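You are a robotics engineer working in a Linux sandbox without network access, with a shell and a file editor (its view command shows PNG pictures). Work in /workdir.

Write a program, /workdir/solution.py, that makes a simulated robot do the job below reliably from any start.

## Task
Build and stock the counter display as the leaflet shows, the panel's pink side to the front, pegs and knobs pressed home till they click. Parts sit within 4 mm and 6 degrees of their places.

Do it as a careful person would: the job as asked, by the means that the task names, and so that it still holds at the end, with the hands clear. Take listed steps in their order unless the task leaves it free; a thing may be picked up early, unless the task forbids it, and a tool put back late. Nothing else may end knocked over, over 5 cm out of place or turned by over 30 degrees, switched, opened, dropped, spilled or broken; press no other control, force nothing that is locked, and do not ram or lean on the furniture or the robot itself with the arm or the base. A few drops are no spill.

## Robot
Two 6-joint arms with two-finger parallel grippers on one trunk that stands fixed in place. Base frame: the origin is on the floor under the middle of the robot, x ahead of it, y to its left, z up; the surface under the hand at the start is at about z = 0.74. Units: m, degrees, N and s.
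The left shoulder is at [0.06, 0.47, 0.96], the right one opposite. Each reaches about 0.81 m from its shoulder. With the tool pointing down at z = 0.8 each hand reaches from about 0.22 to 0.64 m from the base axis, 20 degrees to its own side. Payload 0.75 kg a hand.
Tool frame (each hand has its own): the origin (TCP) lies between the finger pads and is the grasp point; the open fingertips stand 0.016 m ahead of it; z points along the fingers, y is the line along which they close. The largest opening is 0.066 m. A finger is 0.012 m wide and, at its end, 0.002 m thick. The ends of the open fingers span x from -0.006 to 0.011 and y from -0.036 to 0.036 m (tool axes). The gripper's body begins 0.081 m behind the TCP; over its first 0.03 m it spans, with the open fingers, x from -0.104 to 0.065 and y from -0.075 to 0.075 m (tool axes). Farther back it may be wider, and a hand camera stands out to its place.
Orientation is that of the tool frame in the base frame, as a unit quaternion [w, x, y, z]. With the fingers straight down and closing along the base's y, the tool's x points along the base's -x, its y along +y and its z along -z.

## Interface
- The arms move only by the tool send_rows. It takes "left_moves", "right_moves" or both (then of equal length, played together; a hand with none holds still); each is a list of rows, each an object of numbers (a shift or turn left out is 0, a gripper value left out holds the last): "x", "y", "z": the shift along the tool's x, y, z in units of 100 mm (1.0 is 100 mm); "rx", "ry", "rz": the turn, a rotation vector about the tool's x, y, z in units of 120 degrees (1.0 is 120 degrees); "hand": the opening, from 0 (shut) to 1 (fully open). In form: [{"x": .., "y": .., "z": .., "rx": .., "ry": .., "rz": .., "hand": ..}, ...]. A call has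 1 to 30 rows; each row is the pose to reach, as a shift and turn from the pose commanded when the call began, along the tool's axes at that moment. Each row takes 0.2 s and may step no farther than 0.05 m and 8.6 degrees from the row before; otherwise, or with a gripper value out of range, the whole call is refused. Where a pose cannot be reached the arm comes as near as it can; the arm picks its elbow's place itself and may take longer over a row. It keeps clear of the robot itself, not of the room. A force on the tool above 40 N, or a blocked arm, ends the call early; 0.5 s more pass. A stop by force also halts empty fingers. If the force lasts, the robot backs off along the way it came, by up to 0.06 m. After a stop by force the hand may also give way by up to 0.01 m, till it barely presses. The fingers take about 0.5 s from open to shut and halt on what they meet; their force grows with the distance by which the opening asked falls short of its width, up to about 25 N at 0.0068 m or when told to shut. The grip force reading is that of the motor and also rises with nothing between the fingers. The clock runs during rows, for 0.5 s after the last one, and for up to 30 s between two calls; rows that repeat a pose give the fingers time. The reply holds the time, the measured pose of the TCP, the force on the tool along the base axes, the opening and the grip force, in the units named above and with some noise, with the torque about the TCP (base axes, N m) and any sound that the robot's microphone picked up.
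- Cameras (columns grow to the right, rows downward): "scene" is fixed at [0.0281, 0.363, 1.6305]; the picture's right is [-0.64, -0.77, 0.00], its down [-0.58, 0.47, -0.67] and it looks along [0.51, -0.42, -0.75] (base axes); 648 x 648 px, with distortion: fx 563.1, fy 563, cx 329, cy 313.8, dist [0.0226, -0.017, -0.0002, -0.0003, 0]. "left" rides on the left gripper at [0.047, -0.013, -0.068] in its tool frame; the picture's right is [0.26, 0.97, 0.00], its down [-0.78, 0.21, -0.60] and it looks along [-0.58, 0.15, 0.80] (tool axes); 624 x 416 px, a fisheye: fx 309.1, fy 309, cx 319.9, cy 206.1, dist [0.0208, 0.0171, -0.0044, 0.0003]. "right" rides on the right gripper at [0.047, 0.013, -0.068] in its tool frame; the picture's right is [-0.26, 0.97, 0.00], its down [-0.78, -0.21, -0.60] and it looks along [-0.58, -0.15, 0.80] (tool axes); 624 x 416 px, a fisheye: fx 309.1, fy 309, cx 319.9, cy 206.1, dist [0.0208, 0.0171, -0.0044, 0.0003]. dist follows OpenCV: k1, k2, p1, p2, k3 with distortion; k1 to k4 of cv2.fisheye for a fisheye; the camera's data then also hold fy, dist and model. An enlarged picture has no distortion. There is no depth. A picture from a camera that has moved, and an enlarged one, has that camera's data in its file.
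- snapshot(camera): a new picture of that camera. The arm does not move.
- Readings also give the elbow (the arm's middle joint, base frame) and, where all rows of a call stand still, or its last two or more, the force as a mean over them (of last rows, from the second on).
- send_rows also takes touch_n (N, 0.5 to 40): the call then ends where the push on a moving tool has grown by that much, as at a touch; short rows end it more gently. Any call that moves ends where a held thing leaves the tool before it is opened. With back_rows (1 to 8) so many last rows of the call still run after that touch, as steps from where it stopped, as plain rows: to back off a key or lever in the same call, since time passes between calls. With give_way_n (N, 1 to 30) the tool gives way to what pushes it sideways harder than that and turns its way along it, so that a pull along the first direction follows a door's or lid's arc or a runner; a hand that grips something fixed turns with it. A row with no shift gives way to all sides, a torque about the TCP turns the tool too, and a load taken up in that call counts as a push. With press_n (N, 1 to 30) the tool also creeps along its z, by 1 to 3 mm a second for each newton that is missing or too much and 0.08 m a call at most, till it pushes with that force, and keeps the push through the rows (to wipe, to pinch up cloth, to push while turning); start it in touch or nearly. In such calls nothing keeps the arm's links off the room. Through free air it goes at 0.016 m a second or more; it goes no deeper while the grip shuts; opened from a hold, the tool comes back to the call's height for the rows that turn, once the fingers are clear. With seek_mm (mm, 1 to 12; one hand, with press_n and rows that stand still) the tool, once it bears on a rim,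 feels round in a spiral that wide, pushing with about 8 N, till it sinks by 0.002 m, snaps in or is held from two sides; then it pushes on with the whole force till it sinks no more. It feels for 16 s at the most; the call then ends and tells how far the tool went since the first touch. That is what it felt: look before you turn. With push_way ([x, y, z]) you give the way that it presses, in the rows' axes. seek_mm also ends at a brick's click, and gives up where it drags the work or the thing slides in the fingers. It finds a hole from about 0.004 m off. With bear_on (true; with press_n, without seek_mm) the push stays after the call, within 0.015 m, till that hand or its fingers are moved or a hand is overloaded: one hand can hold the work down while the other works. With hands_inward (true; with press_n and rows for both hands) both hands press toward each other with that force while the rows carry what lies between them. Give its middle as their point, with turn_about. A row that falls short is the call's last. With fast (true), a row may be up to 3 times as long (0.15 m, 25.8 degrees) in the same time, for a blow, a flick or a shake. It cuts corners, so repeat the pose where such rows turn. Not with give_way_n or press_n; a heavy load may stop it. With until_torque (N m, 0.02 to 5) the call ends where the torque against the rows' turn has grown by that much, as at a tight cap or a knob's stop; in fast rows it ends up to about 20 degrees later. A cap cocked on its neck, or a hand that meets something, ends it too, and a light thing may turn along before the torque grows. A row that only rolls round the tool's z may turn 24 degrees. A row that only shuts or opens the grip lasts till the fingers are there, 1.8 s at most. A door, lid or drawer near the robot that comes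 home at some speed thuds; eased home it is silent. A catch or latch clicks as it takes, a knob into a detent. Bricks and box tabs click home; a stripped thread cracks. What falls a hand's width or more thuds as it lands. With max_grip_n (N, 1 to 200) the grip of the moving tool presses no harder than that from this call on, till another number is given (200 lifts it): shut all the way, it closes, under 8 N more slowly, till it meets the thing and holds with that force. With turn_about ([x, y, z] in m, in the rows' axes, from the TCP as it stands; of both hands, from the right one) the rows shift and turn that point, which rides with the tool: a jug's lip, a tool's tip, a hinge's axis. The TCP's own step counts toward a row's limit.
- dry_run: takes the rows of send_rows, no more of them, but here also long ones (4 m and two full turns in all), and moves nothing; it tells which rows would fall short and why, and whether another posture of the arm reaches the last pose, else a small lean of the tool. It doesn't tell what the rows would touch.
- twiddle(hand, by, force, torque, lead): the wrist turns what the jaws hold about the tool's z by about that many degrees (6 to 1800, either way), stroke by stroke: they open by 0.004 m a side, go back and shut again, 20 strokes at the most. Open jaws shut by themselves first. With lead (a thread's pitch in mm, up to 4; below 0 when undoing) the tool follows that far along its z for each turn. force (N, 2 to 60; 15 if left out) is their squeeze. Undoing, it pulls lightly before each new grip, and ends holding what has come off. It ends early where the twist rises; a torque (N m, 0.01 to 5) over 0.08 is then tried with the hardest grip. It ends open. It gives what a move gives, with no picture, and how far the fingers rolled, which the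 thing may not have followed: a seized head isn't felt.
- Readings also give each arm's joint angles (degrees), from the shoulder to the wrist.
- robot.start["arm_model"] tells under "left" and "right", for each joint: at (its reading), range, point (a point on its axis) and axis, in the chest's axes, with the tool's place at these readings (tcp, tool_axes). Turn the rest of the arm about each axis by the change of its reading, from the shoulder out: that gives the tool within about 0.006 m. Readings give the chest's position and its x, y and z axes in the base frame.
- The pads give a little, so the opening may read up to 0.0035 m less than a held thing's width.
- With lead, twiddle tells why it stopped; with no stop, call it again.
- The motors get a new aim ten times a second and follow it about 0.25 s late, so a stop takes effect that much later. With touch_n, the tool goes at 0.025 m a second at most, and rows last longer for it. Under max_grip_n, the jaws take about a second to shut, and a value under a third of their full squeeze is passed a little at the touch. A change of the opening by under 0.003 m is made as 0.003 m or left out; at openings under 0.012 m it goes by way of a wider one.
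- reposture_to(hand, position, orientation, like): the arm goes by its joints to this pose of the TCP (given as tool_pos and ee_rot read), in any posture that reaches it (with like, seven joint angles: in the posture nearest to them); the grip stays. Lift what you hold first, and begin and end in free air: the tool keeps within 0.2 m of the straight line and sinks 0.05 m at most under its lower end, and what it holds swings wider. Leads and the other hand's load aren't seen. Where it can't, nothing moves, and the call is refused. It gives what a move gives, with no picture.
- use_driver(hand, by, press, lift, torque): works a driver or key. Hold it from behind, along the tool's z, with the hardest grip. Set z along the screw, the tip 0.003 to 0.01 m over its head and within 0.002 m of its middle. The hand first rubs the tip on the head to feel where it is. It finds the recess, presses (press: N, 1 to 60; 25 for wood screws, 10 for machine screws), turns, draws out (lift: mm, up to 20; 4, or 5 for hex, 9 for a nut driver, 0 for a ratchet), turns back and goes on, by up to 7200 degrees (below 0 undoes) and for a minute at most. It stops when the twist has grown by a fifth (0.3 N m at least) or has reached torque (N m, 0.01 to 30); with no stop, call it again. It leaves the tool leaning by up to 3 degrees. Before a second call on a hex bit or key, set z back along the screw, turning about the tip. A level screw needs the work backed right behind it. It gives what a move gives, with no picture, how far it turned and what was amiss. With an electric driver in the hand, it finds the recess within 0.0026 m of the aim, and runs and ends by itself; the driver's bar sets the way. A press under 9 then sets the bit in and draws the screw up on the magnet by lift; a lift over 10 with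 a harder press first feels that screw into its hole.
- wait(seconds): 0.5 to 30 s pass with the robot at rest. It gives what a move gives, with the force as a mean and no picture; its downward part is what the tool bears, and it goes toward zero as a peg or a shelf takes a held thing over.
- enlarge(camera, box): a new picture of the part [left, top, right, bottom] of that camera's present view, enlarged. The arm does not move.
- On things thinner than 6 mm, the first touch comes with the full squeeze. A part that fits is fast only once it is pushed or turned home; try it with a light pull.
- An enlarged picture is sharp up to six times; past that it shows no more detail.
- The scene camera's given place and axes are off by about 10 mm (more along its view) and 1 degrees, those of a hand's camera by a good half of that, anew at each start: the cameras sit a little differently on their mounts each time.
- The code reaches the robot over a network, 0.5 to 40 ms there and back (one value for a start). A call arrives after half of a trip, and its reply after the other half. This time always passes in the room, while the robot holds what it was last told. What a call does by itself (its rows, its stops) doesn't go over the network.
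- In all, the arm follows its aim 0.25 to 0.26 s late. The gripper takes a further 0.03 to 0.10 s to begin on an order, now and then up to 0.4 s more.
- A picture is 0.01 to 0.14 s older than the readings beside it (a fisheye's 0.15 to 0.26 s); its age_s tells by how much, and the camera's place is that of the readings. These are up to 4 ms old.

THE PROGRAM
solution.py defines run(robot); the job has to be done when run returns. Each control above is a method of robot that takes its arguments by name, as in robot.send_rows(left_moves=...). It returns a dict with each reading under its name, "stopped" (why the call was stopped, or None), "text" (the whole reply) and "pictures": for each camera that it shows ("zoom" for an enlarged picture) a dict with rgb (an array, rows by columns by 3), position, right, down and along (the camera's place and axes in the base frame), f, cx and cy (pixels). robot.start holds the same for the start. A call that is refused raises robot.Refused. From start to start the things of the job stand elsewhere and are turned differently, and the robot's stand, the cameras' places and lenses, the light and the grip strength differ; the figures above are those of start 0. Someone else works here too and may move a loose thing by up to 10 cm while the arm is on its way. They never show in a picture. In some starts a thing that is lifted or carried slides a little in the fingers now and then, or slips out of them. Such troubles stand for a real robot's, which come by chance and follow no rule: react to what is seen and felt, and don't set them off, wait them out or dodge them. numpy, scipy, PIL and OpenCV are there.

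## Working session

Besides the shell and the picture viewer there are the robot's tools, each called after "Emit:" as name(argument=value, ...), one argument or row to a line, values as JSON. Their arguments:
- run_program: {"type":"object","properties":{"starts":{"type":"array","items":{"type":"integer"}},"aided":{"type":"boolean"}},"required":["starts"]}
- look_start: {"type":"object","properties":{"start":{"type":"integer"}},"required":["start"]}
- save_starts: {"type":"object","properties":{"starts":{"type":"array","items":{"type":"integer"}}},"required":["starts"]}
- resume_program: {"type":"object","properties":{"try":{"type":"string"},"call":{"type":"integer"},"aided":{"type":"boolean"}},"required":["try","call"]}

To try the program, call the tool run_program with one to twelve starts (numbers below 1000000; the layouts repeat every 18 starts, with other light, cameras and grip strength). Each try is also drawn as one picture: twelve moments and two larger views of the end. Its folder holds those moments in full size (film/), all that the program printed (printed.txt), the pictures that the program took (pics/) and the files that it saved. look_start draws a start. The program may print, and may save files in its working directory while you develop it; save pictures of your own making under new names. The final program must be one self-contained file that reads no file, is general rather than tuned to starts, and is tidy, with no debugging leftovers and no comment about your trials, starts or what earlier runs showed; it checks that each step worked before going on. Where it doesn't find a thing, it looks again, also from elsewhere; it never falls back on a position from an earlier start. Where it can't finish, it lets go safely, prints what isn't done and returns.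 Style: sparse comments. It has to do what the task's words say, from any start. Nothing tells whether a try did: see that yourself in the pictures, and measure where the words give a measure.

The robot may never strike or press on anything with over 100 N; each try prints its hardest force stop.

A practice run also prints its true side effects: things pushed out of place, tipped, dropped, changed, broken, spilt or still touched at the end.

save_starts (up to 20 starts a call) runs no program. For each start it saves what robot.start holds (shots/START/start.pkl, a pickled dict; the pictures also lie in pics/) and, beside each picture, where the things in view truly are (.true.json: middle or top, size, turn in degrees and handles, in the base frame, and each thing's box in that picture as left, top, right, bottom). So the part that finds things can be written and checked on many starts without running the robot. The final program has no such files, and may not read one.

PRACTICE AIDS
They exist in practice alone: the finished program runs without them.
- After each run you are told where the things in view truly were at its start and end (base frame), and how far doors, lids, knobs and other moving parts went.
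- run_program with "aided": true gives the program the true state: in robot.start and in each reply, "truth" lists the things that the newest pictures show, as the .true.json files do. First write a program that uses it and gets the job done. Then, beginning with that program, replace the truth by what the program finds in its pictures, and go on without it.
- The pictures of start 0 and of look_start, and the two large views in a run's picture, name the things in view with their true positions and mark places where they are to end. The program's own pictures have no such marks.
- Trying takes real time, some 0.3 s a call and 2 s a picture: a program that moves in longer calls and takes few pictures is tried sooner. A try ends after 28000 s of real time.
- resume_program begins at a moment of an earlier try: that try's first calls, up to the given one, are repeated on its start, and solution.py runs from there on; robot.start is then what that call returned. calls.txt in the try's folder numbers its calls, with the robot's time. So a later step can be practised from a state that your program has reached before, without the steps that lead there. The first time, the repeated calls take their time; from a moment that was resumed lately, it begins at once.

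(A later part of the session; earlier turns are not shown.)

```bash
cd /workdir; ls; wc -l src/*; cat src/11_mating.py
```

```text
__pycache__
data
dev
final.py
l
lg
mont.py
pics
py
runs
shots
solution.py
solution_dev.py
src
src_066
src_067
src_068
src_070
src_071
src_072
src_073
src_076
st
start0
tab.py
v
   295 src/01_math.py
   121 src/02_parts.py
   219 src/03_vision.py
    95 src/04_belief.py
   161 src/05_arm.py
   287 src/06_motion.py
   223 src/07_looking.py
   310 src/08_finding.py
   188 src/09_handling.py
   268 src/10_base.py
   348 src/11_mating.py
   411 src/12_build.py
  2926 total

# ---------------------------------------------------------------- putting one part into another

# For each kind of part: its play at its place (mm and degrees), and how far short of it it may be seen (mm).
SEATING = {"post": (0.2, 0.15, 2.5), "panel": (0.4, 0.2, 2.5), "header": (0.4, 0.2, 2.5), "peg": (0.2, 0.8, 3.5),
           "card": (0.7, 3, 3), "knob": (0.2, 0.5, 3.5), "tub": (0.7, 0.5, 2.5)}


class Fit:
    """How a part goes home, in mm: its pose there and the way in, both in the first host's frame; the travel
    from the first touch to home, and how much of it shows that the part has entered; the part's leading points."""

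    stray = 0.008  # how far aside a part may be seen and still count as being in its place's mouth
    overshoot = 3  # a part can't lie beyond a stop, so it may be seen so many times farther off that way

    def __init__(self, part, hosts, seat, way, depth, bite, *points, rolls=(0,), spare=0.0, sway=0.0,
                 capture=0.004):
        self.part, self.hosts, self.way = part, hosts, way
        self.seat = pose(seat[:3, 3] * MM, seat[:3, :3])
        self.depth, self.bite, self.points = depth * MM, bite * MM, np.array(points) * MM
        self.rolls = pose(rotation=spin(2, np.array(rolls) * DEG))  # the turns about its own axis that make no odds
        self.spare = spare  # how far short of home it may be let go, to slide the rest by itself
        self.sway = sway  # how far the first host may rock back when it is touched
        self.capture = capture  # how far aside the part may be and still go in
        self.view = None  # how to look at it: a rating of the directions, and the least and greatest distance
        self.clicked = False

    def frame(self):
        return self.hosts[0].pose

    @property
    def forward(self):
        return self.frame()[:3, :3] @ self.way

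    @property
    def home(self):
        return self.frame() @ self.seat

    def place(self, gap):
        """The part's pose in the room, `gap` short of the first touch."""
        return shifted(self.home, -(self.depth + gap) * self.forward)

    def tool(self, gap):
        return self.place(gap) @ inv(self.part.local)

    def span(self, gap):
        """The poses at which the part may be let go, and the shift from there to `gap` short of the first touch."""
        return self.place(self.spare - self.depth) @ self.rolls, (self.spare - self.depth - gap) * self.forward

    def mouths(self):
        return apply(self.place(0), self.points)

    def gaps(self):
        return (self.mouths() - apply(self.part.pose, self.points)) @ self.forward

    def aside(self):
        return apply(self.part.pose, self.points) - self.mouths() + np.outer(self.gaps(), self.forward)

    def short(self):
        """How far the part still is from home."""
        return self.gaps().max() + self.depth

    def rock(self, base):
        """Allows for the hosts having been rocked about their feet."""
        self.hosts[0].loosen(variances(0, self.sway * np.array([250, 25, 80])), base.pose @ pose(SOCKET_V * MM * Y))

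    def engaged(self):
        return self.gaps().min() < 0 and self.short() > -0.03 and norm(self.aside()).max() < self.stray

    def seated(self):
        return self.engaged() and -self.overshoot < self.short() / (SEATING[self.part.kind][2] * MM) < 1

    def note(self, place):
        """Notes the part as mounted at a pose."""
        carrier = self.hosts[-1 if self.hosts[-1].kind == "base" else 0]
        self.part.put(place, variances(*SEATING[self.part.kind][:2]), carrier)


class Grooves(Fit):
    """A fit between two posts, in the axes of the base, from the middle between the posts' tops."""

    stray = 0.02

    def frame(self):
        first, second, base = (host.pose for host in self.hosts)
        along = second[:3, 3] - first[:3, 3]
        return frame((first + second)[:3, 3] / 2, base[:3, 2], np.cross(base[:3, 2], along))

    def rock(self, _):
        for post in self.hosts[:2]:
            post.loosen(variances(0, 0.2), post.pose @ pose(-POST_HEIGHT * MM * Z))


class Hook(Fit):
    """A fit on a peg, from the peg's collar and in the panel's axes as the peg slants them."""

    overshoot = 1

    def frame(self):
        panel, peg = (host.pose for host in self.hosts)
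        return pose(peg[:3, 3], alignment(panel[:3, 1], peg[:3, 2]) @ panel[:3, :3])


class Fitter(Dragger):
    """Guides a held part home under the eyes of both hands."""

    def holder(self, part):
        return next((arm for arm in self.arms if arm.load is part), None)

    def fetch(self, fit, grasps, bonus, opening, thickness, lift, gap, doubt, radius=None, gropes=()):
        """Takes a part up in a way that suits its place, unless it is in a hand already."""
        part, arm = fit.part, self.holder(fit.part)
        if not arm:
            lift = (fit.gaps().min() - gap) * fit.forward if fit.engaged() else lift * Z
            arm, grasp, _ = self.choose_with_room(part, grasps, bonus, opening, lift, *fit.span(gap))
            self.approach(arm, part, grasp, opening, doubt, radius)
            self.clasp(arm, part, grasp, thickness, gropes=gropes)
            self.lift(arm, lift)
        return arm

    def shake(self, arm, shift, twist):
        """Allows for the load having moved in the fingers."""
        self.check_hold(arm)
        doubt = variances((shift, 0.3 * shift, shift), (0.6 * twist, twist, 0.4 * twist))
        arm.load.loosen(doubt, arm.tool.pose @ pose(TIP))

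    def find_in_hand(self, arm, shots):
        """Measures how the load sits in the fingers, in which it may have slid or swung. Returns the share
        and the number of the edge points that bear this out."""
        part, tool, before = arm.load, arm.tool.pose, self.belief.save()
        down = -Z + tool[2, 1] * tool[:3, 1]
        best, state = (0.0, 0.0), before
        for slid, shift, twist in [(0, 1.5, 2), (0, 4, 10)] + [(slid, 5, 6) for slid in (10, -10, 20, 30, 40, 50)]:
            part.local = inv(tool) @ shifted(part.pose, slid * MM * down)
            if part.shape.distance(apply(inv(part.local), TIP[None] - 0.008 * Z))[0] < 0.012:
                self.shake(arm, shift, twist)
                good, share = self.review(part, shots, 0.45)
                if share > 0.5 and good * share > 1.04 * best[0] * best[1]:
                    best, state = (share, good), self.belief.save()
            self.belief.restore(before)
        self.belief.restore(state)
        return best

    def disturb(self, arm, fit, shift, twist):
        """Allows for the load and its hosts having touched."""
        self.shake(arm, shift, twist)
        fit.rock(self.base)

    def track(self, arm, shot):
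        """Studies the load, and tries whether it has slid where it fits badly."""
        before = self.belief.save()
        found, after = self.study(shot, arm.load, 0.45), self.belief.save()
        if found and found[0] < 0.6:
            self.belief.restore(before)
            better = self.find_in_hand(arm, [shot])
            print("  > tracked", fmt(found, 2), fmt(better, 2))
            if better[0] > found[0] + 0.2 and better[1] > max(1.3 * found[1], 60):
                return better
            self.belief.restore(after)
        return found

    def regard(self, arm, fit):
        """Finds the hosts and the load again in whole pictures. Returns whether the load was seen."""
        shot = self.shoot(self.other(arm).camera)
        shot.vague = 0.01 * (fit.mouths().mean(0) - shot.camera.position)
        share, count = self.spot(shot, self.base, (level(3, 1), level(20, 6), level(10, 3))) or (1, 0)
        if share < 0.55 and count >= 100 * share:
            raise Lost(self.base)
        fit.rock(self.base)
        for host in fit.hosts:
            if host is not self.base:
                self.study(shot, host)
        seen = self.find_in_hand(arm, [shot, self.shoot(arm.camera)])[0] > 0
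        self.report(fit, "regarded")
        return seen

    def look_on(self, arm, fit, rate):
        """Brings the other hand's camera to where it sees the load and its place, and leaves the load its way."""
        other, end = self.other(arm), fit.tool(fit.spare - fit.depth)
        ahead = arm.solve(np.array([fit.tool(0), end, backed(end, STAND_OFF)]))[0]
        points = np.vstack([fit.mouths(), apply(fit.part.pose, fit.points)])
        self.travel(other, self.vantage(other, points, rate, *fit.view[1:], ahead=ahead), hand=OPENING)

    def present(self, arm, fit, gap, rate, near=0.12, far=0.22, bonus=0.0):
        """Holds the load before its place, under the other hand's eyes."""
        fit.view = rate, near, far
        fit.seat[:3, :3] = (inv(fit.frame()) @ self.best_target(arm, *fit.span(gap), bonus))[:3, :3]
        self.make_way(arm, fit.tool(gap))
        self.travel(arm, fit.tool(gap))
        self.check_hold(arm)
        arm.way_out = fit.tool(gap)
        for whim in range(3):
            self.look_on(arm, fit, lambda ways: rate(ways) + 2 * whim * ways @ unit(RNG.normal(size=3)))
            if self.regard(arm, fit):
                return
        raise Trouble(f"the {fit.part.name} is not to be seen in the hand")

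    def compare(self, arm, fit, radius=0.03):
        """Measures the load against its hosts in enlarged pictures of its leading points."""
        camera, doubts = self.other(arm).camera, [variances(0, 0), variances((1, 1, 4), 0.3)]
        for point in fit.points:
            gap = np.clip(fit.gaps().mean(), 0, 0.04)
            target = apply(fit.place(gap / 2), point)
            shot = self.shoot(camera, target, radius + gap / 2)
            shot.vague = 0.025 * (target - camera.position)
            seen = [self.spot(shot, host, doubts[:1 + (host in self.posts)], None, 0.45) for host in fit.hosts]
            if any(found and found[0] < 0.3 for found in seen + [self.track(arm, shot)]):
                if not self.regard(arm, fit):
                    raise Trouble(f"the {fit.part.name} is not to be seen in the hand")
                break
        self.report(fit, "seen")

    def look_across(self, arm, fit):
        """Compares from another side and comes back, since one view tells little of the distances along it."""
        other = self.other(arm)
        first, sight = other.joints, unit(other.camera.position - fit.mouths().mean(0))
        whim = unit(RNG.normal(size=3))
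        self.look_on(arm, fit, lambda ways: 0.3 * fit.view[0](ways) - 5 * (ways @ sight) ** 2 + 0.3 * ways @ whim)
        print("  > across", fmt(sight, 2), fmt(unit(other.camera.position - fit.mouths().mean(0)), 2))
        self.compare(arm, fit)
        self.travel(other, first)

    def report(self, fit, words):
        print("  >", words, fit.part.name, "aside", fmt(fit.aside() / MM), "gaps", fmt(fit.gaps() / MM), "sd", fmt(np.sqrt(np.diag(fit.part.doubt(fit.hosts[0], fit.points[0]))) / MM, 2), "tilt", fmt(offset(fit.place(0), fit.part.pose)[3:] / DEG))

    def peck(self, arm, fit, lead, tolerance, back=0.0):
        """Aims the load at its place, shifted by `lead`, and moves it a little way in."""
        for gap in (0.0035, 0.002, 0.003, 0.002, 0.003, 0.002):
            self.ease(arm, shifted(fit.tool(gap + back), lead))
            self.report(fit, "eased")
            if norm(fit.aside() - lead).max() < tolerance:
                break
        self.ease(arm, shifted(fit.tool(-min(fit.bite + 0.003 + fit.sway, fit.depth)), lead), 0.0015, learn=0)
        self.report(fit, "pecked")

    def enter(self, arm, fit, tolerance):
        """Leads the load into the mouth of its place. Where it lands on the rim, it is aimed to the other side."""
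        lead = np.zeros(3)
        for attempt in range(8):
            if fit.gaps().min() < 0.008:
                self.line(arm, shifted(arm.tool.pose, (fit.gaps().min() - 0.014) * fit.forward), 0.008)
            elif fit.gaps().min() > 0.019:
                self.line(arm, fit.tool(0.016), 0.008)
            self.ease(arm, fit.tool(0.009 + fit.sway * (attempt > 0)))
            self.disturb(arm, fit, 0.2, 0.3)
            if attempt % 2 == 0:
                self.look_across(arm, fit)
            self.compare(arm, fit)
            if norm(fit.aside()).max() > 0.008 or fit.gaps().min() < 0.001:
                continue
            self.peck(arm, fit, lead, tolerance)
            self.disturb(arm, fit, 0.7, 0.7)
            self.compare(arm, fit)
            if fit.gaps().max() < -fit.bite and norm(fit.aside()).max() < fit.capture:
                return
            lead = 0.7 * lead - 0.4 * fit.aside()[fit.gaps().argmax()] + 0.0003 * RNG.choice(ring_of(fit.forward, 8))
            lead *= min(1, 1.5 * tolerance / norm(lead))
            print("  > lead", fmt(lead / MM))
        raise Trouble(f"the {fit.part.name} does not go in")

    def drive(self, arm, fit, forces, close=1.0 * MM):
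        """Slides an entered load home, and pushes harder each time that it stays short."""
        while fit.short() > fit.spare + 0.03:
            before = fit.short()
            self.line(arm, fit.tool(max(before - 0.045, fit.spare + 0.02) - fit.depth), 0.006)
            self.disturb(arm, fit, 0.7, 0.7)
            self.compare(arm, fit, 0.06)
            if fit.short() > before - 0.005:
                break
        spares = np.arange(0, fit.spare + 1e-6, 0.002)
        joints = arm.solve(np.array([fit.tool(spare - fit.depth) for spare in spares]))[0]
        spare = spares[np.argmax((self.clearance(arm, joints, 0.02, alone=True) > 0.005) | (spares == spares[-1]))]
        for force in forces:
            self.ease(arm, fit.tool(spare - fit.depth - 0.001), 0.003, force * fit.forward, 0)
            self.report(fit, "pushed")
            self.disturb(arm, fit, 0.7, 0.7)
            self.compare(arm, fit, 0.05)
            if fit.short() < spare + close:
                return
        raise Trouble(f"the {fit.part.name} does not go home")

    def lean(self, arm, q, force, sliding=False):
        """Pushes with a force from the given joints; sliding, also with what their friction takes of it."""
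        way = np.sign(np.linalg.solve(arm.jacobian(q), np.r_[force, 0, 0, 0]))
        return self.send(arm, [arm.rest(q) + sliding * way * arm.play(q) + arm.give(q, force)] * (1 + sliding))

    def heard_click(self):
        return any(sound in self.heard for sound in ("snap", "click"))

    def press(self, arm, fit, most, brace=None):
        """Pushes the load harder and harder till it clicks; another hand may hold against it.
        Returns whether it went in at all."""
        self.heard, start, gone, given = "", shifted(arm.tool.pose, -fit.aside().mean(0)), 0.0, 0.0
        anchor, push, hold = brace and brace.joints, 2.0, 2.0
        while push <= most and gone < fit.depth + 0.012 and abs(given) < 0.008:
            done = self.lean(arm, arm.solve(shifted(start, (gone + 0.001) * fit.forward))[0], push * fit.forward, True)
            gone = (arm.tool.pose - start)[:3, 3] @ fit.forward
            if brace:
                given = (brace.tool.pose - brace.tool_at(anchor))[:3, 3] @ fit.forward
            print("  > press", push, hold, fmt((arm.tool.pose - start)[:3, 3] / MM), brace and fmt((brace.tool.pose - brace.tool_at(anchor))[:3, 3] / MM), fmt(arm.wrench[:3], 0), brace and fmt(brace.wrench[:3], 0), fmt((arm.flange(arm.rest(arm.joints) - arm.give(arm.joints, arm.wrench)) - arm.command)[:3, 3] / MM))
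            if push >= 12 and gone - given < 0.0012:
                break
            push += 2.5 if given < 0.002 else 0.5
            hold += 2.5 if given > -0.002 else 0.5
            if self.heard_click() or not done or brace and not self.lean(brace, anchor, -hold * fit.forward):
                break
        hands = [(arm, arm.joints)] + [(brace, anchor)] * bool(brace)
        ramps = [np.linspace(hand.refine(hand.joints, hand.command), hand.rest(q), int(push / 5) + 2)
                 for hand, q in hands]
        for commands in list(zip(*ramps))[1:]:
            for (hand, _), command in zip(hands, commands):
                self.send(hand, [command])
        fit.clicked = self.heard_click()
        return fit.clicked or gone - given >= 0.0012

    def check_seat(self, fit, arms):
        """Looks whether a part is at its place, from more sides if need be, and notes it there."""
        part, released, astray = fit.part, fit.part.pose, 0
        along = pose(fit.home[:3, 3], alignment(Z, fit.forward))
        doubts = [variances((0.3, 0.3, 2), 0.3), variances((1.5, 1.5, 3), 2),
                  variances((1.5, 1.5, 5 + fit.spare / MM), 3)]
        others = () if fit.clicked else self.views_round(arms[0], fit.home[:3, 3], 0.7, 0.16, 0.3, [part])
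        for arm in itertools.chain(arms, others):
            fit.note(fit.home)
            shot = self.shoot(arm.camera, part.position, max(0.045, 1.3 * part.shape.radius()))
            for host in fit.hosts:
                self.study(shot, host)
            share, count = self.spot(shot, part, doubts, along) or (0, 0)
            seen = share >= 0.55 and count > 25
            print("  > left", part.name, round(share, 2), round(count), twist(offset(fit.home, part.pose)))
            if seen and fit.seated():
                slants = part in self.pegs and part.pose[:3, 2] @ fit.forward > np.cos(4 * DEG)
                return fit.note(part.pose if slants else fit.home)
            astray += seen
            if astray == 2 and not fit.clicked:
                part.attach(None)
                raise Trouble(f"the {part.name} is not home")
        if fit.clicked:
            return fit.note(fit.home)
        part.put(released, variances(1, 1))
        raise Lost(part)

    def leave(self, arm, fit, opening=None, eyes=None):
        """Lets go of a part at its place, and checks that it stays there."""
        arm.way_out = None
        self.relax(arm)
        self.release(arm, opening=opening)
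        self.check_seat(fit, eyes or [self.other(arm), arm])
```

```bash
cd /workdir; cat src/12_build.py
```

```text
# ---------------------------------------------------------------- building the display

SLOT_DEPTH, SLOT_SWING = 0.014, 0.8 * DEG / MM
TRIES = 8


def post_grasps():
    """Grasps from either side of a post, and a bonus for low ones across the plain faces."""
    height, tilt = grid(np.arange(-150, -9, 20), np.arange(-70, 71, 10) * DEG).T
    grasps, bonus = [], []
    for closing, along, lead, toll in ((Y, X, 3, 0), (X, Y, 7, 0.3)):
        ways = np.outer(np.sin(tilt), along) - np.outer(np.cos(tilt), Z)
        points = 3.85 * X + np.outer(height, Z) + np.outer(lead * np.sign(tilt), along)
        grasps.append(pinches(points * MM, closing, ways))
        bonus.append(np.tile(-4 * MM * height - toll, 2))
    return np.concatenate(grasps), np.concatenate(bonus)


def sheet_grasps(places, depth, most):
    """Pinches on a sheet's top edge. Where the sheet is too far away, the fingers lean across it and it swings
    in line with them as it leaves its rack. Gives the grasps before and after that, and their bonus."""
    u, tilt, swing = grid(places, np.arange(-44, 45, 4) * DEG, np.arange(0, most + 1, 1.5) * DEG).T
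    ways = np.outer(np.sin(tilt), X) - np.outer(np.cos(tilt), Z)
    tips = (np.outer(u, X) - depth * Z) * MM
    held = pinches(tips, Y, ways)
    wedge = 5 * np.cos(swing) + (depth / np.cos(tilt) + 5 * abs(np.tan(tilt))) * np.sin(swing)
    closings = np.outer(np.cos(swing), Y) - np.sin(swing)[:, None] * ways
    taken = pinches(tips + (wedge[:, None] / 2 * closings - 2.5 * Y) * MM, closings,
                    np.cos(swing)[:, None] * ways + np.outer(np.sin(swing), Y))
    return taken, held, np.tile(-15 * swing - tilt ** 2 - 0.02 * abs(u), 2)


def peg_grasps(lean):
    """Fingers across the middle of the rod, where they fit between the rails of its rack."""
    tilt, roll = grid(np.arange(-10, 31, 5) * DEG, np.arange(-16, 17, 8) * DEG).T
    ways = np.outer(np.sin(tilt), Z) - np.outer(np.cos(tilt), Y)
    grasps = pinches((np.outer(3.0 * np.tan(tilt), Z) - (0, 3.0, 23.4)) * MM, X, ways)
    return pose(rotation=spin(2, np.tile(roll, 2))) @ grasps, np.tile(-3 * (tilt - lean) ** 2 - 4 * roll ** 2, 2)


def brace_poses(u):
    """Shut fingertips against the panel's back near a hole, and a bonus for those nearest to it."""
    aside, lean, back, roll = grid((-48, -36, -24, -14, 0, 14, 24), np.arange(30, 81, 10) * DEG,
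                                   np.arange(12, 50, 6) * DEG, np.arange(0, 360, 22.5) * DEG).T
    ways = np.cos(back)[:, None] * (np.outer(np.sin(lean), X) - np.outer(np.cos(lean), Z)) - np.outer(np.sin(back), Y)
    tips = np.outer(u + aside, X) + 2.5 * Y - np.outer(HOLE_DROP + 13 * (aside == 0), Z)
    poses = frame(tips * MM, ways, Y) @ pose(rotation=spin(2, roll)) @ pose(-TIP)
    fingers = np.vstack([FINGER, FINGER * [1, -1, 1, 1]])
    pierced = panel_shape().box((u - 5, u + 5), (0, 5.5), (-HOLE_DROP - 5, 5 - HOLE_DROP))
    sunk = fingers[:, 3] - pierced.distance(apply(poses, fingers[:, :3]))
    at_tip = sunk[:, fingers[:, 2] > 0.01].max(1)
    fair = sunk.max(1) < at_tip + 0.0003
    return shifted(poses, np.outer(at_tip, Y))[fair], -0.012 * abs(aside[fair])


def card_grasps():
    """Pinches on a card's faces, beside its hole."""
    side, tilt = grid((-1, 1), np.arange(-10, 56, 5) * DEG).T
    ways = -np.outer(side * np.sin(tilt), X) - np.outer(np.cos(tilt), Z)
    return pinches((np.outer(side, 16 * X) + 3 * Z) * MM, Y, ways), np.tile(-tilt ** 2, 2)


def round_hold(part):
    """The grasps by which a tub or a knob can be put in its place, the opening for them, and its thickness."""
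    return (round_grasps(-18, 0, 50), *TUB[:2]) if part.kind == "tub" else (round_grasps(-1.5, 4, 100), *KNOB[:2])


def from_height(height, toward=np.zeros(3)):
    """Rates the directions to a camera by their rise, and by how they agree with another one."""
    return lambda ways: ways @ toward - 6 * (ways[:, 2] - height) ** 2


class Builder(Fitter):
    """The steps of the leaflet."""

    def take_stock(self):
        self.survey()
        self.tell_ends(self.pegs, (0, 0, -23), Y, PEG_DOUBT)
        self.tell_ends(self.posts, (TENON_X, 0, 0), Z, POST_DOUBT)
        for parts in (self.posts, self.pegs, self.knobs):
            parts.sort(key=lambda part: -part.position[1])
        for part in self.things:
            part.origin = part.pose

    def fit_of(self, part):
        """Where and how a part goes into the display."""
        if part in self.posts:
            side = (-1, 1)[self.posts.index(part)]
            seat = pose((side * (SOCKET_U + TENON_X), SOCKET_V, POST_HEIGHT), spin(2, np.pi * (side > 0)))
            return Fit(part, [self.base], seat, -Z, TENON_LENGTH, 3.5, (TENON_X, 0, -POST_HEIGHT - TENON_LENGTH))
        if part in self.pegs:
            seat = frame((HOLES[self.pegs.index(part)], -2.5, -HOLE_DROP), Y, Z)
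            return Fit(part, [self.panel], seat, Y, STUB, -2.5, (0, 0, STUB),
                       rolls=range(-60, 61, 15), sway=0.004, capture=0.0012)
        if part in self.cards:
            hosts = [self.panel, self.pegs[self.cards.index(part)]]
            return Hook(part, hosts, pose(-CARD_OUT * Y), Y, PEG_LENGTH - CARD_OUT, 9, (0, 0, 0), sway=0.002)
        if part in self.knobs:
            return Fit(part, [self.posts[self.knobs.index(part)]], pose(KNOB_FLAT * Z), -Z, DOWEL, 1.5,
                       (0, 0, -KNOB_FLAT), rolls=range(0, 360, 20), sway=0.001, capture=0.002)
        if part in self.tubs:
            seat = pose((WELLS[self.tubs.index(part)], WELL_V, TUB_HEIGHT - WELL_DEPTH))
            return Fit(part, [self.base], seat, -Z, WELL_DEPTH, 4, (0, 0, -TUB_HEIGHT), rolls=range(0, 360, 20))
        bottom, height = (0, PANEL_HEIGHT) if part is self.panel else (PANEL_HEIGHT, HEADER_HEIGHT)
        return Grooves(part, [*self.posts, self.base], pose((0, 0, bottom + height - POST_HEIGHT)), -Z,
                       POST_HEIGHT - bottom, 4.5, (-136, 0, -height), (136, 0, -height), spare=0.012, capture=0.007)

    def haunts(self, part):
        home = self.fit_of(part).home
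        return super().haunts(part) + [home] * bool(norm(home[:2, 3] - part.position[:2]) < 0.08)

    def handy(self, part):
        """Whether a tub or a knob will be easy to take to its place when the display stands."""
        before, (grasps, opening, _) = self.belief.save(), round_hold(part)
        try:
            for other in (*self.posts, self.panel, *self.pegs, *self.cards, self.header):
                other.put(self.fit_of(other).home, variances(0, 0), self.base)
            with hidden([body for body in self.loose_parts() if body is not part]):
                self.choose(part, grasps, steepness(part, grasps), opening, 0.045 * Z, *self.fit_of(part).span(0.03),
                            least=-1.5 - part.pose[2, 2])
            return True
        except NoHold:
            return False
        finally:
            self.belief.restore(before)

    def make_ready(self):
        """Moves the tubs and knobs that would be hard to get at later."""
        for part in self.loose_parts():
            for moves in range(4):
                self.orient(part)
                if moves and part.pose[2, 2] > 0.9 or self.handy(part):
                    break
                with contextlib.suppress(NoHold):
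                    self.set_aside(part)

    def stand_post(self, post):
        fit = self.fit_of(post)
        arm = self.fetch(fit, *post_grasps(), 0.038, 0.023, 0.07, 0.054, level(2, 0.7, 0.5, 0.5))
        fit.spare = 0.012
        self.present(arm, fit, 0.05, from_height(0.5))
        self.enter(arm, fit, 0.8 * MM)
        self.drive(arm, fit, (1, 4, 8))
        self.leave(arm, fit)

    def draw_out(self, arm, foot, most):
        """Pulls a sheet up and along its slot. As the slot lets it lean further, the wrist draws its top back, so
        that it is nearly in line with the fingers when it comes free. The outstretched elbow stays as it is."""
        start, name = arm.tool.pose, arm.load.name
        swings = pose(TIP) @ pose(rotation=spin(0, np.arange(-30, 30, 0.1) * DEG)) @ pose(-TIP)
        along = -0.9 * (start[:3, 2] @ foot[:3, 0]) * foot[:3, 0]
        upright, height, lean = start, 0.0, 0.0
        for _ in range(40):
            rise = (apply(arm.tool.pose, TIP) - apply(upright, TIP))[2]
            if rise > (3.4 if arm.width < 0.0055 else 5) * SLOT_DEPTH:
                return
            height = min(height + (0.002 if rise < 1.3 * SLOT_DEPTH else 0.007), rise + 0.028)
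            lean = np.clip(SLOT_SWING * (rise - 0.004), lean, most)
            upright = foot @ turn(lean * X) @ inv(foot) @ start
            q = arm.solve(shifted(upright @ swings, rise * Z + min(rise + 0.002, 1.6 * SLOT_DEPTH) * along))[0]
            q = q[abs(q[:, 2] - arm.joints[2]).argmin()]
            way = np.sign(q - arm.joints) * (abs(q - arm.joints) > HARDLY)
            q[2], way[1:3] = arm.joints[2], (-1, -0.55)
            pull = 1.0 + 450 * (height - rise)
            self.send(arm, [arm.rest(q) + way * arm.play(q) + arm.give(q, pull * Z)])
            print("  > pull", round(pull, 1), round(lean / DEG, 1), fmt((apply(arm.tool.pose, TIP) - apply(start, TIP)) / MM), arm.width, fmt(arm.wrench[:3], 0))
            self.check_hold(arm)
        self.line(arm, start, 0.006)
        self.release(arm)
        raise Trouble(f"the {name} did not come up")

    def take_sheet(self, sheet, fit):
        """Tips a sheet towards the robot if it leans away, pinches it and draws it out of its rack."""
        taken, held, bonus = sheet_grasps((-20, -10, 0, 10, 20), 11.5, 45)
        top, opening = pose(-fit.points[0, 2] * Z), 0.05
        rest, most = (3 * DEG, 11 * DEG) if sheet is self.panel else (1 * DEG, 0)
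        for _ in range(3):
            foot = standing(*apply(sheet.pose, -top[:3, 3]), bearing(sheet.pose[:3, 0]))
            lean = min(offset(foot, sheet.pose)[3] + 0.008 / top[2, 3], rest)
            near, goal = (foot @ turn(angle * X) @ top for angle in (lean, rest))
            arm, grasp, k = self.choose_with_room(sheet, inv(sheet.pose) @ near @ taken, bonus, opening,
                                                  0.03 * Z - 0.2 * top[2, 3] * foot[:3, 1], *fit.span(0.04), held)
            self.approach(arm, sheet, grasp, opening, level(2, 0.5, 0.3, 0.5), None, 1.3 * MM)
            self.clasp(arm, sheet, grasp, 0.005, 0.025)
            if norm((goal - near)[:3, 3]) < 0.004:
                break
            self.line(arm, shifted(arm.tool.pose, (goal - near)[:3, 3]), 0.006)
            self.release(arm)
            sheet.put(goal, variances((2, 1, 1), (3, 0.2, 0.5)), about=foot)
            if self.sight(arm.camera, sheet) < 0.5:
                raise Lost(sheet)
        else:
            raise Trouble(f"the {sheet.name} leans away")
        self.draw_out(arm, foot, most)
        sheet.local = inv(held[k])
        self.shake(arm, 2, 3)
        self.report(fit, "taken")

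    def slide_sheet(self, sheet):
        fit = self.fit_of(sheet)
        if not (self.holder(sheet) or fit.engaged()):
            self.take_sheet(sheet, fit)
        _, grasps, bonus = sheet_grasps((-20, 0, 20), 11.5, 0)
        arm = self.fetch(fit, grasps, bonus, 0.02, 0.005, 0.05, 0.026, variances(1, 0.5))
        fit.spare *= 2.5
        self.present(arm, fit, 0.026, from_height(0.35, -self.base.pose[:3, 1]), 0.2, 0.3)
        self.enter(arm, fit, 1.0 * MM)
        self.drive(arm, fit, (1, 3, 6), 2 * MM)
        self.leave(arm, fit, 0.02)

    def right_panel(self):
        """Notes that the panel, left alone, stands upright again."""
        foot = self.base.pose @ pose(SOCKET_V * MM * Y)
        self.panel.put(foot @ pose(PANEL_HEIGHT * MM * Z), variances((1, 0.4, 0.2), (0.5, 0.1, 0.2)),
                       self.base, foot)

    def best_brace(self, arm, poses, bonus):
        """Of the poses behind the panel, the one that suits an arm best, and its score."""
        tools = self.panel.pose @ poses
        hover = shifted(backed(tools, STAND_OFF), 0.008 * self.panel.pose[:3, 1])
        palms = self.panel.shape.distance(apply(poses, arm.palm[:, :3])) - arm.palm[:, 3]
        score = self.fitness(arm, np.stack([hover, tools], 1), 0, [self.panel, self.other(arm).load],
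                             np.where(palms.min(1) > 0.012, bonus, -np.inf), 300, False)
        return poses[score.argmax()], score.max()

    def brace(self, arm, poses, bonus):
        """Sets the shut fingertips against the back of the panel."""
        grasp, score = self.best_brace(arm, poses, bonus)
        if np.isinf(score):
            raise NoWay("no way to hold against the peg")
        print("GRASP brace", fmt(apply(grasp, TIP) / MM), fmt(grasp[:3, 2], 2), round(score, 2))
        self.travel(arm, backed(self.panel.pose @ shifted(grasp, 0.008 * Y), STAND_OFF), hand=0)
        for distance in (STAND_OFF, 0.018):
            self.line(arm, backed(self.panel.pose @ shifted(grasp, 0.008 * Y), distance))
            self.sight(arm.camera, self.panel)
        self.line(arm, self.panel.pose @ shifted(grasp, 0.006 * Y), 0.008)
        self.ease(arm, self.panel.pose @ shifted(grasp, 0.003 * Y))
        self.ease(arm, self.panel.pose @ grasp, 0.002, -2 * self.panel.pose[:3, 1], 0)
        print("  > braced", twist(offset(self.panel.pose @ grasp @ pose(TIP), arm.tool.pose @ pose(TIP))), fmt(arm.joints / DEG, 0))

    def plant_peg(self, peg):
        fit, u = self.fit_of(peg), HOLES[self.pegs.index(peg)]
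        grasps = peg_grasps((22 if u == HOLES[-1] else 10) * DEG)
        arm = self.fetch(fit, *grasps, 0.024, 0.010, 0.03, 0.02, variances((1.5, 0.7, 2.5), (0.7, 2, 0)), 0.04,
                         np.outer((1.2, -1.2, 2.4, -2.4), MM * Z))
        other, braces, now, scores = self.other(arm), brace_poses(u), arm.joints, []
        for arm.joints in arm.solve(fit.span(0)[0] @ inv(peg.local))[0]:
            scores.append(self.best_brace(other, *braces)[1])
        arm.joints = now
        self.present(arm, fit, 0.02, from_height(0.25, self.base.pose[:3, :3] @ (-2, -2, 0)), bonus=np.array(scores))
        self.enter(arm, fit, 0.6 * MM)
        self.brace(other, *braces)
        leads = [fit.frame()[:3, :3] @ (1.4 * MM * way) for way in (0 * X, X, -X, Z, -Z)]
        while not self.press(arm, fit, 22, other) and leads:
            self.peck(arm, fit, leads.pop(0), 0.5 * MM, fit.sway)
        self.line(other, backed(shifted(other.tool.pose, 0.008 * fit.forward), STAND_OFF))
        self.right_panel()
        if not fit.clicked:
            raise Trouble("the peg does not click")
        self.leave(arm, fit, eyes=[arm, other])

    def hang_card(self, card):
        fit = self.fit_of(card)
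        arm = self.fetch(fit, *card_grasps(), 0.017, 0.002, 0.035, 0.02, level(1.5, 2, 2, 0.5), 0.05)
        self.present(arm, fit, 0.02, from_height(0.25, self.base.pose[:3, :3] @ (-1.5, -2.5, 0)))
        self.enter(arm, fit, 0.9 * MM)
        for _ in range(5):
            self.ease(arm, fit.tool(-fit.depth))
            self.disturb(arm, fit, 0.4, 0.7)
            self.compare(arm, fit, 0.05)
            if abs(fit.short()) < 1.0 * MM:
                break
        fit.seat[2, 3] -= CARD_SAG * MM
        self.ease(arm, fit.tool(-fit.depth))
        self.right_panel()
        self.leave(arm, fit, 0.012)

    def fetch_round(self, fit):
        """Takes a tub or a knob up, first turning it over if no grasp suits both it and its place."""
        part, (grasps, opening, thickness) = fit.part, round_hold(fit.part)
        for _ in range(4):
            self.orient(part)
            with contextlib.suppress(NoHold):
                bonus = steepness(part, grasps)
                return self.fetch(fit, grasps, bonus, opening, thickness, 0.045, 0.03, variances(2, 0), 0.04)
            self.set_aside(part)
        raise Trouble(f"the {part.name} can't be brought the right way up")

    def cap_post(self, knob):
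        fit = self.fit_of(knob)
        arm = self.fetch_round(fit)
        self.present(arm, fit, 0.02, from_height(0.1), 0.12, 0.24)
        self.enter(arm, fit, 0.8 * MM)
        self.press(arm, fit, 24)
        if not fit.clicked:
            raise Trouble("the knob does not click")
        self.leave(arm, fit)

    def place_tub(self, tub):
        fit = self.fit_of(tub)
        arm = self.fetch_round(fit)
        self.present(arm, fit, 0.02, from_height(0.5, -self.base.pose[:3, 1]), 0.14, 0.28)
        self.enter(arm, fit, 0.9 * MM)
        self.drive(arm, fit, (1, 3), 3 * MM)
        self.leave(arm, fit)

    def mount(self, method, part):
        """Does a part's step, unless the part slipped away at it and has been found at its place."""
        fit = self.fit_of(part)
        if fit.seated() and not self.holder(part) and part not in self.pegs + self.knobs:
            fit.note(fit.home)
        else:
            method(part)

    def steps(self):
        """Each step's name and method. A part is named by its list and number, since the first step sorts them."""
        def on(method, parts, k=0):
            return lambda: self.mount(method, parts[k])

        return [("finding the parts", self.take_stock), ("placing the base", self.bring_base),
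                ("making ready", self.make_ready),
                ("right post", on(self.stand_post, self.posts, 1)), ("left post", on(self.stand_post, self.posts)),
                ("panel", on(self.slide_sheet, [self.panel])),
                *((f"peg {k + 1}", on(self.plant_peg, self.pegs, k)) for k in range(4)),
                *((card.name, on(self.hang_card, [card])) for card in self.cards),
                ("header", on(self.slide_sheet, [self.header])),
                ("left knob", on(self.cap_post, self.knobs)), ("right knob", on(self.cap_post, self.knobs, 1)),
                *((tub.name, on(self.place_tub, [tub])) for tub in self.tubs),
                ("last look", self.inspect), ("drawing back", self.withdraw)]

    def inspect(self):
        """Looks the finished display over from the front, and tells of any part that isn't at its place."""
        middle, shares = apply(self.base.pose, (0, 0.02, 0.09)), {}
        for arm in self.arms:
            self.park(self.other(arm))
            side = unit(self.base.pose[:3, :3] @ (-0.5 * arm.sign, -1, 0.9))
            self.travel(arm, self.vantage(arm, middle, lambda ways: 6 * ways @ side, 0.24, 0.34), hand=OPENING)
            for shot in (self.shoot(arm.camera), self.shoot(arm.camera, middle + 0.07 * arm.sign * Y, 0.11)):
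                for part in (self.base, *self.mounted()):
                    if found := self.study(shot, part, 0.4):
                        shares[part] = max(shares.get(part, 0), found[0])
        print("  > last", [round(share, 2) for share in shares.values()])
        for part, share in shares.items():
            if share < 0.4:
                print(f"the {part.name} is not seen at its place")

    def withdraw(self):
        for arm in self.arms:
            self.park(arm)

    def recover(self, regrasp):
        """Draws the load out of any fit, finds what is lost, and brings the base back if it has been moved."""
        for arm in self.arms:
            with contextlib.suppress(Lost):
                self.check_hold(arm)
            if arm.load and arm.way_out is not None:
                self.line(arm, arm.way_out, 0.006)
            arm.way_out = None
            if regrasp and arm.load and arm.load.kind in ("peg", "knob", "tub"):
                self.lay_down(arm)
        for body in self.things:
            if body.lost and body.origin is not None:
                self.search(body)
        if self.base_brought and not self.base_placed(1.3):
            self.withdraw()
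            with contextlib.suppress(NoHold):
                self.bring_base()

    def persist(self, step):
        """Does a step, and sets things right and tries again where it goes wrong."""
        self.daring = 0
        for attempt in range(TRIES):
            try:
                if attempt:
                    self.recover(attempt % 3 == 0)
                return step()
            except (Trouble, self.robot.Refused) as trouble:
                print(trouble)
                self.daring = min(self.daring + isinstance(trouble, NoWay), 4)
                if isinstance(trouble, NoHold) and attempt % 3 == 1:
                    trouble.body.lost = True
        raise Trouble(f"given up after {TRIES} tries")

    def let_go(self):
        """Puts down what the hands hold, and draws them back."""
        self.daring = 2
        for arm in self.arms:
            with contextlib.suppress(Trouble, self.robot.Refused):
                if arm.load and arm.way_out is not None:
                    self.line(arm, arm.way_out, 0.006)
                if arm.load:
                    self.lay_down(arm)
        for arm in self.arms:
            with contextlib.suppress(Trouble, self.robot.Refused):
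                if arm.load:
                    self.release(arm)
                self.park(arm)


def run(robot):
    builder = Builder(robot)
    steps = builder.steps()
    for done, (_, step) in enumerate(steps):
        try:
            builder.persist(step)
        except Trouble as trouble:
            builder.let_go()
            print(f"Stopped ({trouble}). Not done:", ", ".join(name for name, _ in steps[done:]))
            return
    print("All steps of the leaflet are done.")
```

```bash
cd /workdir; ./l 076_start97 200 | grep -v "^#" | sed -n '/CHECKPOINT making/,$p' | head -70
```

```text
CHECKPOINT makingready 164
STEP rightpost t=398.2 08:28:29
GRASP post left [0.9 0.0 -110.0] z [-0.87 0.00 -0.50] x [-0.50 0.00 0.87] 0.85
  > at post [0.1 -0.1 -0.7][-0.1 0.2 -0.0] [38 33 108 -109 37 -40]
  > lift 0 [0.4 0.5 7.2]
  > lift 0 [0.1 0.2 13.3]
  > lift 0 [0.5 1.2 67.1]
  > regarded post aside [3.4 4.8 -0.0] gaps [53.2] sd [0.69 1.29 0.93] tilt [-0.0 -0.4 -0.3]
  > across [0.00 -0.81 0.59] [-0.85 0.18 0.50]
  > seen post aside [-0.9 -0.3 0.0] gaps [5.8] sd [0.72 0.40 0.46] tilt [0.1 0.1 0.1]
  > seen post aside [-1.0 -0.1 0.0] gaps [4.0] sd [0.37 0.34 0.29] tilt [0.1 0.0 0.1]
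  > eased post aside [0.2 0.3 -0.0] gaps [3.0] sd [0.38 0.35 0.30] tilt [0.1 0.0 0.1]
  > pecked post aside [-0.8 0.3 0.0] gaps [-7.0] sd [0.42 0.40 0.35] tilt [-0.0 -0.1 -0.3]
  > seen post aside [-0.8 0.6 0.0] gaps [-6.8] sd [0.39 1.08 0.56] tilt [-0.0 -0.2 -0.3]
  > pushed post aside [-1.1 -0.5 0.0] gaps [-24.8] sd [0.49 1.12 0.63] tilt [0.0 0.2 -0.2]
  > seen post aside [-1.0 -0.3 0.0] gaps [-24.8] sd [0.42 1.67 0.94] tilt [-0.0 0.1 -0.2]
  > pushed post aside [-0.4 -1.3 0.0] gaps [-24.8] sd [0.43 1.67 0.94] tilt [-0.0 0.2 -0.0]
  > seen post aside [-0.8 -0.7 0.0] gaps [-24.8] sd [0.42 1.96 1.17] tilt [0.2 -0.1 -0.1]
  > pushed post aside [-0.2 -2.1 0.0] gaps [-24.7] sd [0.45 1.97 1.18] tilt [0.2 0.3 0.2]
  > seen post aside [-0.7 -1.4 0.0] gaps [-24.7] sd [0.41 2.15 1.37] tilt [0.4 -0.1 0.1]
the post does not go home
  > regarded post aside [1.0 -2.3 -0.0] gaps [50.8] sd [0.72 1.05 0.87] tilt [0.1 0.1 0.0]
  > across [-0.22 -0.73 0.64] [0.86 -0.33 0.39]
  > seen post aside [-0.6 2.3 0.0] gaps [4.0] sd [0.70 0.46 0.39] tilt [0.2 -0.2 -0.3]
  > seen post aside [-1.1 3.2 0.0] gaps [2.2] sd [0.36 0.37 0.29] tilt [0.2 -0.4 -0.4]
  > eased post aside [-0.7 0.7 0.0] gaps [1.6] sd [0.38 0.39 0.32] tilt [0.1 -0.2 -0.2]
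  > eased post aside [0.2 -1.1 -0.0] gaps [2.9] sd [0.39 0.41 0.33] tilt [0.1 0.2 0.2]
  > eased post aside [-0.2 1.0 0.0] gaps [0.1] sd [0.41 0.43 0.35] tilt [-0.4 -0.1 -0.3]
  > eased post aside [-0.4 0.3 0.0] gaps [2.1] sd [0.43 0.44 0.37] tilt [-0.2 0.0 -0.3]
  > pecked post aside [1.0 -3.9 -0.0] gaps [-0.9] sd [0.47 0.49 0.42] tilt [-0.2 0.9 -0.0]
  > seen post aside [0.5 -2.3 -0.0] gaps [-0.4] sd [0.39 0.76 0.58] tilt [0.0 0.3 -0.3]
  > lead [-0.4 0.7 0.0]
  > seen post aside [0.4 -0.3 -0.0] gaps [9.0] sd [0.36 0.73 0.58] tilt [-0.0 0.1 -0.1]
  > eased post aside [-0.0 0.1 0.0] gaps [5.0] sd [0.41 0.76 0.61] tilt [-0.3 0.1 0.2]
  > pecked post aside [-0.4 -0.9 0.0] gaps [-4.0] sd [0.46 0.78 0.64] tilt [-0.1 0.3 -0.0]
  > seen post aside [-0.1 -0.9 0.0] gaps [-3.9] sd [0.43 1.04 0.76] tilt [-0.2 0.3 0.1]
  > pushed post aside [-0.3 -1.7 0.0] gaps [-24.4] sd [0.52 1.07 0.80] tilt [-0.0 0.5 0.1]
  > seen post aside [-0.5 -1.1 0.0] gaps [-24.3] sd [0.51 1.48 1.06] tilt [0.2 0.0 -0.1]
  > pushed post aside [-0.2 -2.1 -0.0] gaps [-24.4] sd [0.54 1.49 1.07] tilt [0.1 0.5 0.0]
  > seen post aside [-0.5 -1.3 0.0] gaps [-24.4] sd [0.56 1.68 1.27] tilt [0.3 -0.0 -0.0]
  > pushed post aside [0.2 -2.0 -0.0] gaps [-24.5] sd [0.58 1.69 1.28] tilt [0.1 0.3 0.1]
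  > seen post aside [-0.2 -0.9 0.0] gaps [-24.5] sd [0.59 1.78 1.46] tilt [0.3 -0.2 -0.0]
the post does not go home
  > regarded post aside [1.3 0.4 -0.0] gaps [49.5] sd [0.66 1.15 0.78] tilt [-0.2 -0.1 -0.2]
  > across [-0.03 -0.82 0.57] [0.72 -0.20 0.67]
  > seen post aside [-0.9 0.7 0.0] gaps [4.9] sd [0.63 0.41 0.56] tilt [0.2 0.0 0.4]
  > seen post aside [-1.1 1.7 0.0] gaps [3.0] sd [0.34 0.39 0.35] tilt [0.2 -0.1 0.5]
  > eased post aside [-1.7 0.5 0.0] gaps [0.9] sd [0.37 0.41 0.37] tilt [0.1 0.1 -0.1]
  > eased post aside [-0.6 0.1 0.0] gaps [0.9] sd [0.38 0.42 0.38] tilt [0.1 0.1 -0.1]
  > pecked post aside [0.1 -2.4 -0.0] gaps [-2.0] sd [0.42 0.46 0.41] tilt [0.3 0.6 0.1]
  > seen post aside [0.3 -1.3 -0.0] gaps [-1.1] sd [0.37 0.86 0.54] tilt [0.3 0.2 0.5]
  > lead [-0.3 0.3 0.0]
  > seen post aside [0.5 0.4 -0.0] gaps [8.8] sd [0.33 0.84 0.54] tilt [-0.5 -0.2 -0.3]
  > eased post aside [-0.8 -0.1 0.0] gaps [4.2] sd [0.37 0.85 0.57] tilt [0.0 0.1 -0.4]
  > pecked post aside [-1.0 -0.1 0.0] gaps [-5.4] sd [0.43 0.88 0.59] tilt [-0.1 -0.0 -0.0]
  > seen post aside [-0.8 -0.5 0.0] gaps [-5.6] sd [0.35 1.29 0.70] tilt [-0.2 0.2 -0.0]
  > pushed post aside [-0.5 -1.2 0.0] gaps [-24.6] sd [0.45 1.32 0.75] tilt [0.1 0.4 -0.1]
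  > seen post aside [-0.1 -0.8 -0.0] gaps [-24.7] sd [0.37 1.55 0.82] tilt [-0.2 0.1 -0.2]
  > pushed post aside [-0.2 -2.0 -0.0] gaps [-24.6] sd [0.38 1.55 0.83] tilt [0.3 0.5 0.2]
  > seen post aside [-0.3 -1.1 -0.0] gaps [-24.6] sd [0.36 1.69 0.89] tilt [0.3 0.0 -0.4]
  > pushed post aside [-0.3 -0.9 -0.0] gaps [-24.4] sd [0.41 1.70 0.90] tilt [-0.1 0.2 -0.1]
  > seen post aside [-0.3 -0.9 -0.0] gaps [-24.6] sd [0.36 1.74 0.94] tilt [-0.1 0.0 -0.4]
the post does not go home
  > regarded post aside [0.4 -0.4 -0.0] gaps [50.4] sd [0.69 1.04 0.85] tilt [0.2 0.1 1.2]
  > across [-0.23 -0.74 0.63] [0.83 -0.42 0.37]
  > seen post aside [2.4 0.0 -0.0] gaps [8.7] sd [0.66 0.49 0.37] tilt [-0.4 -0.1 0.2]
  > seen post aside [3.1 -0.2 -0.0] gaps [8.3] sd [0.34 0.38 0.28] tilt [-0.3 -0.0 0.2]
  > eased post aside [-2.2 0.4 0.0] gaps [3.0] sd [0.38 0.41 0.32] tilt [0.1 -0.2 -0.3]
  > eased post aside [-1.3 -0.4 0.0] gaps [1.5] sd [0.39 0.43 0.33] tilt [0.2 -0.0 -0.1]
  > eased post aside [1.1 -0.4 -0.0] gaps [2.5] sd [0.41 0.45 0.36] tilt [-0.2 0.2 0.1]
```

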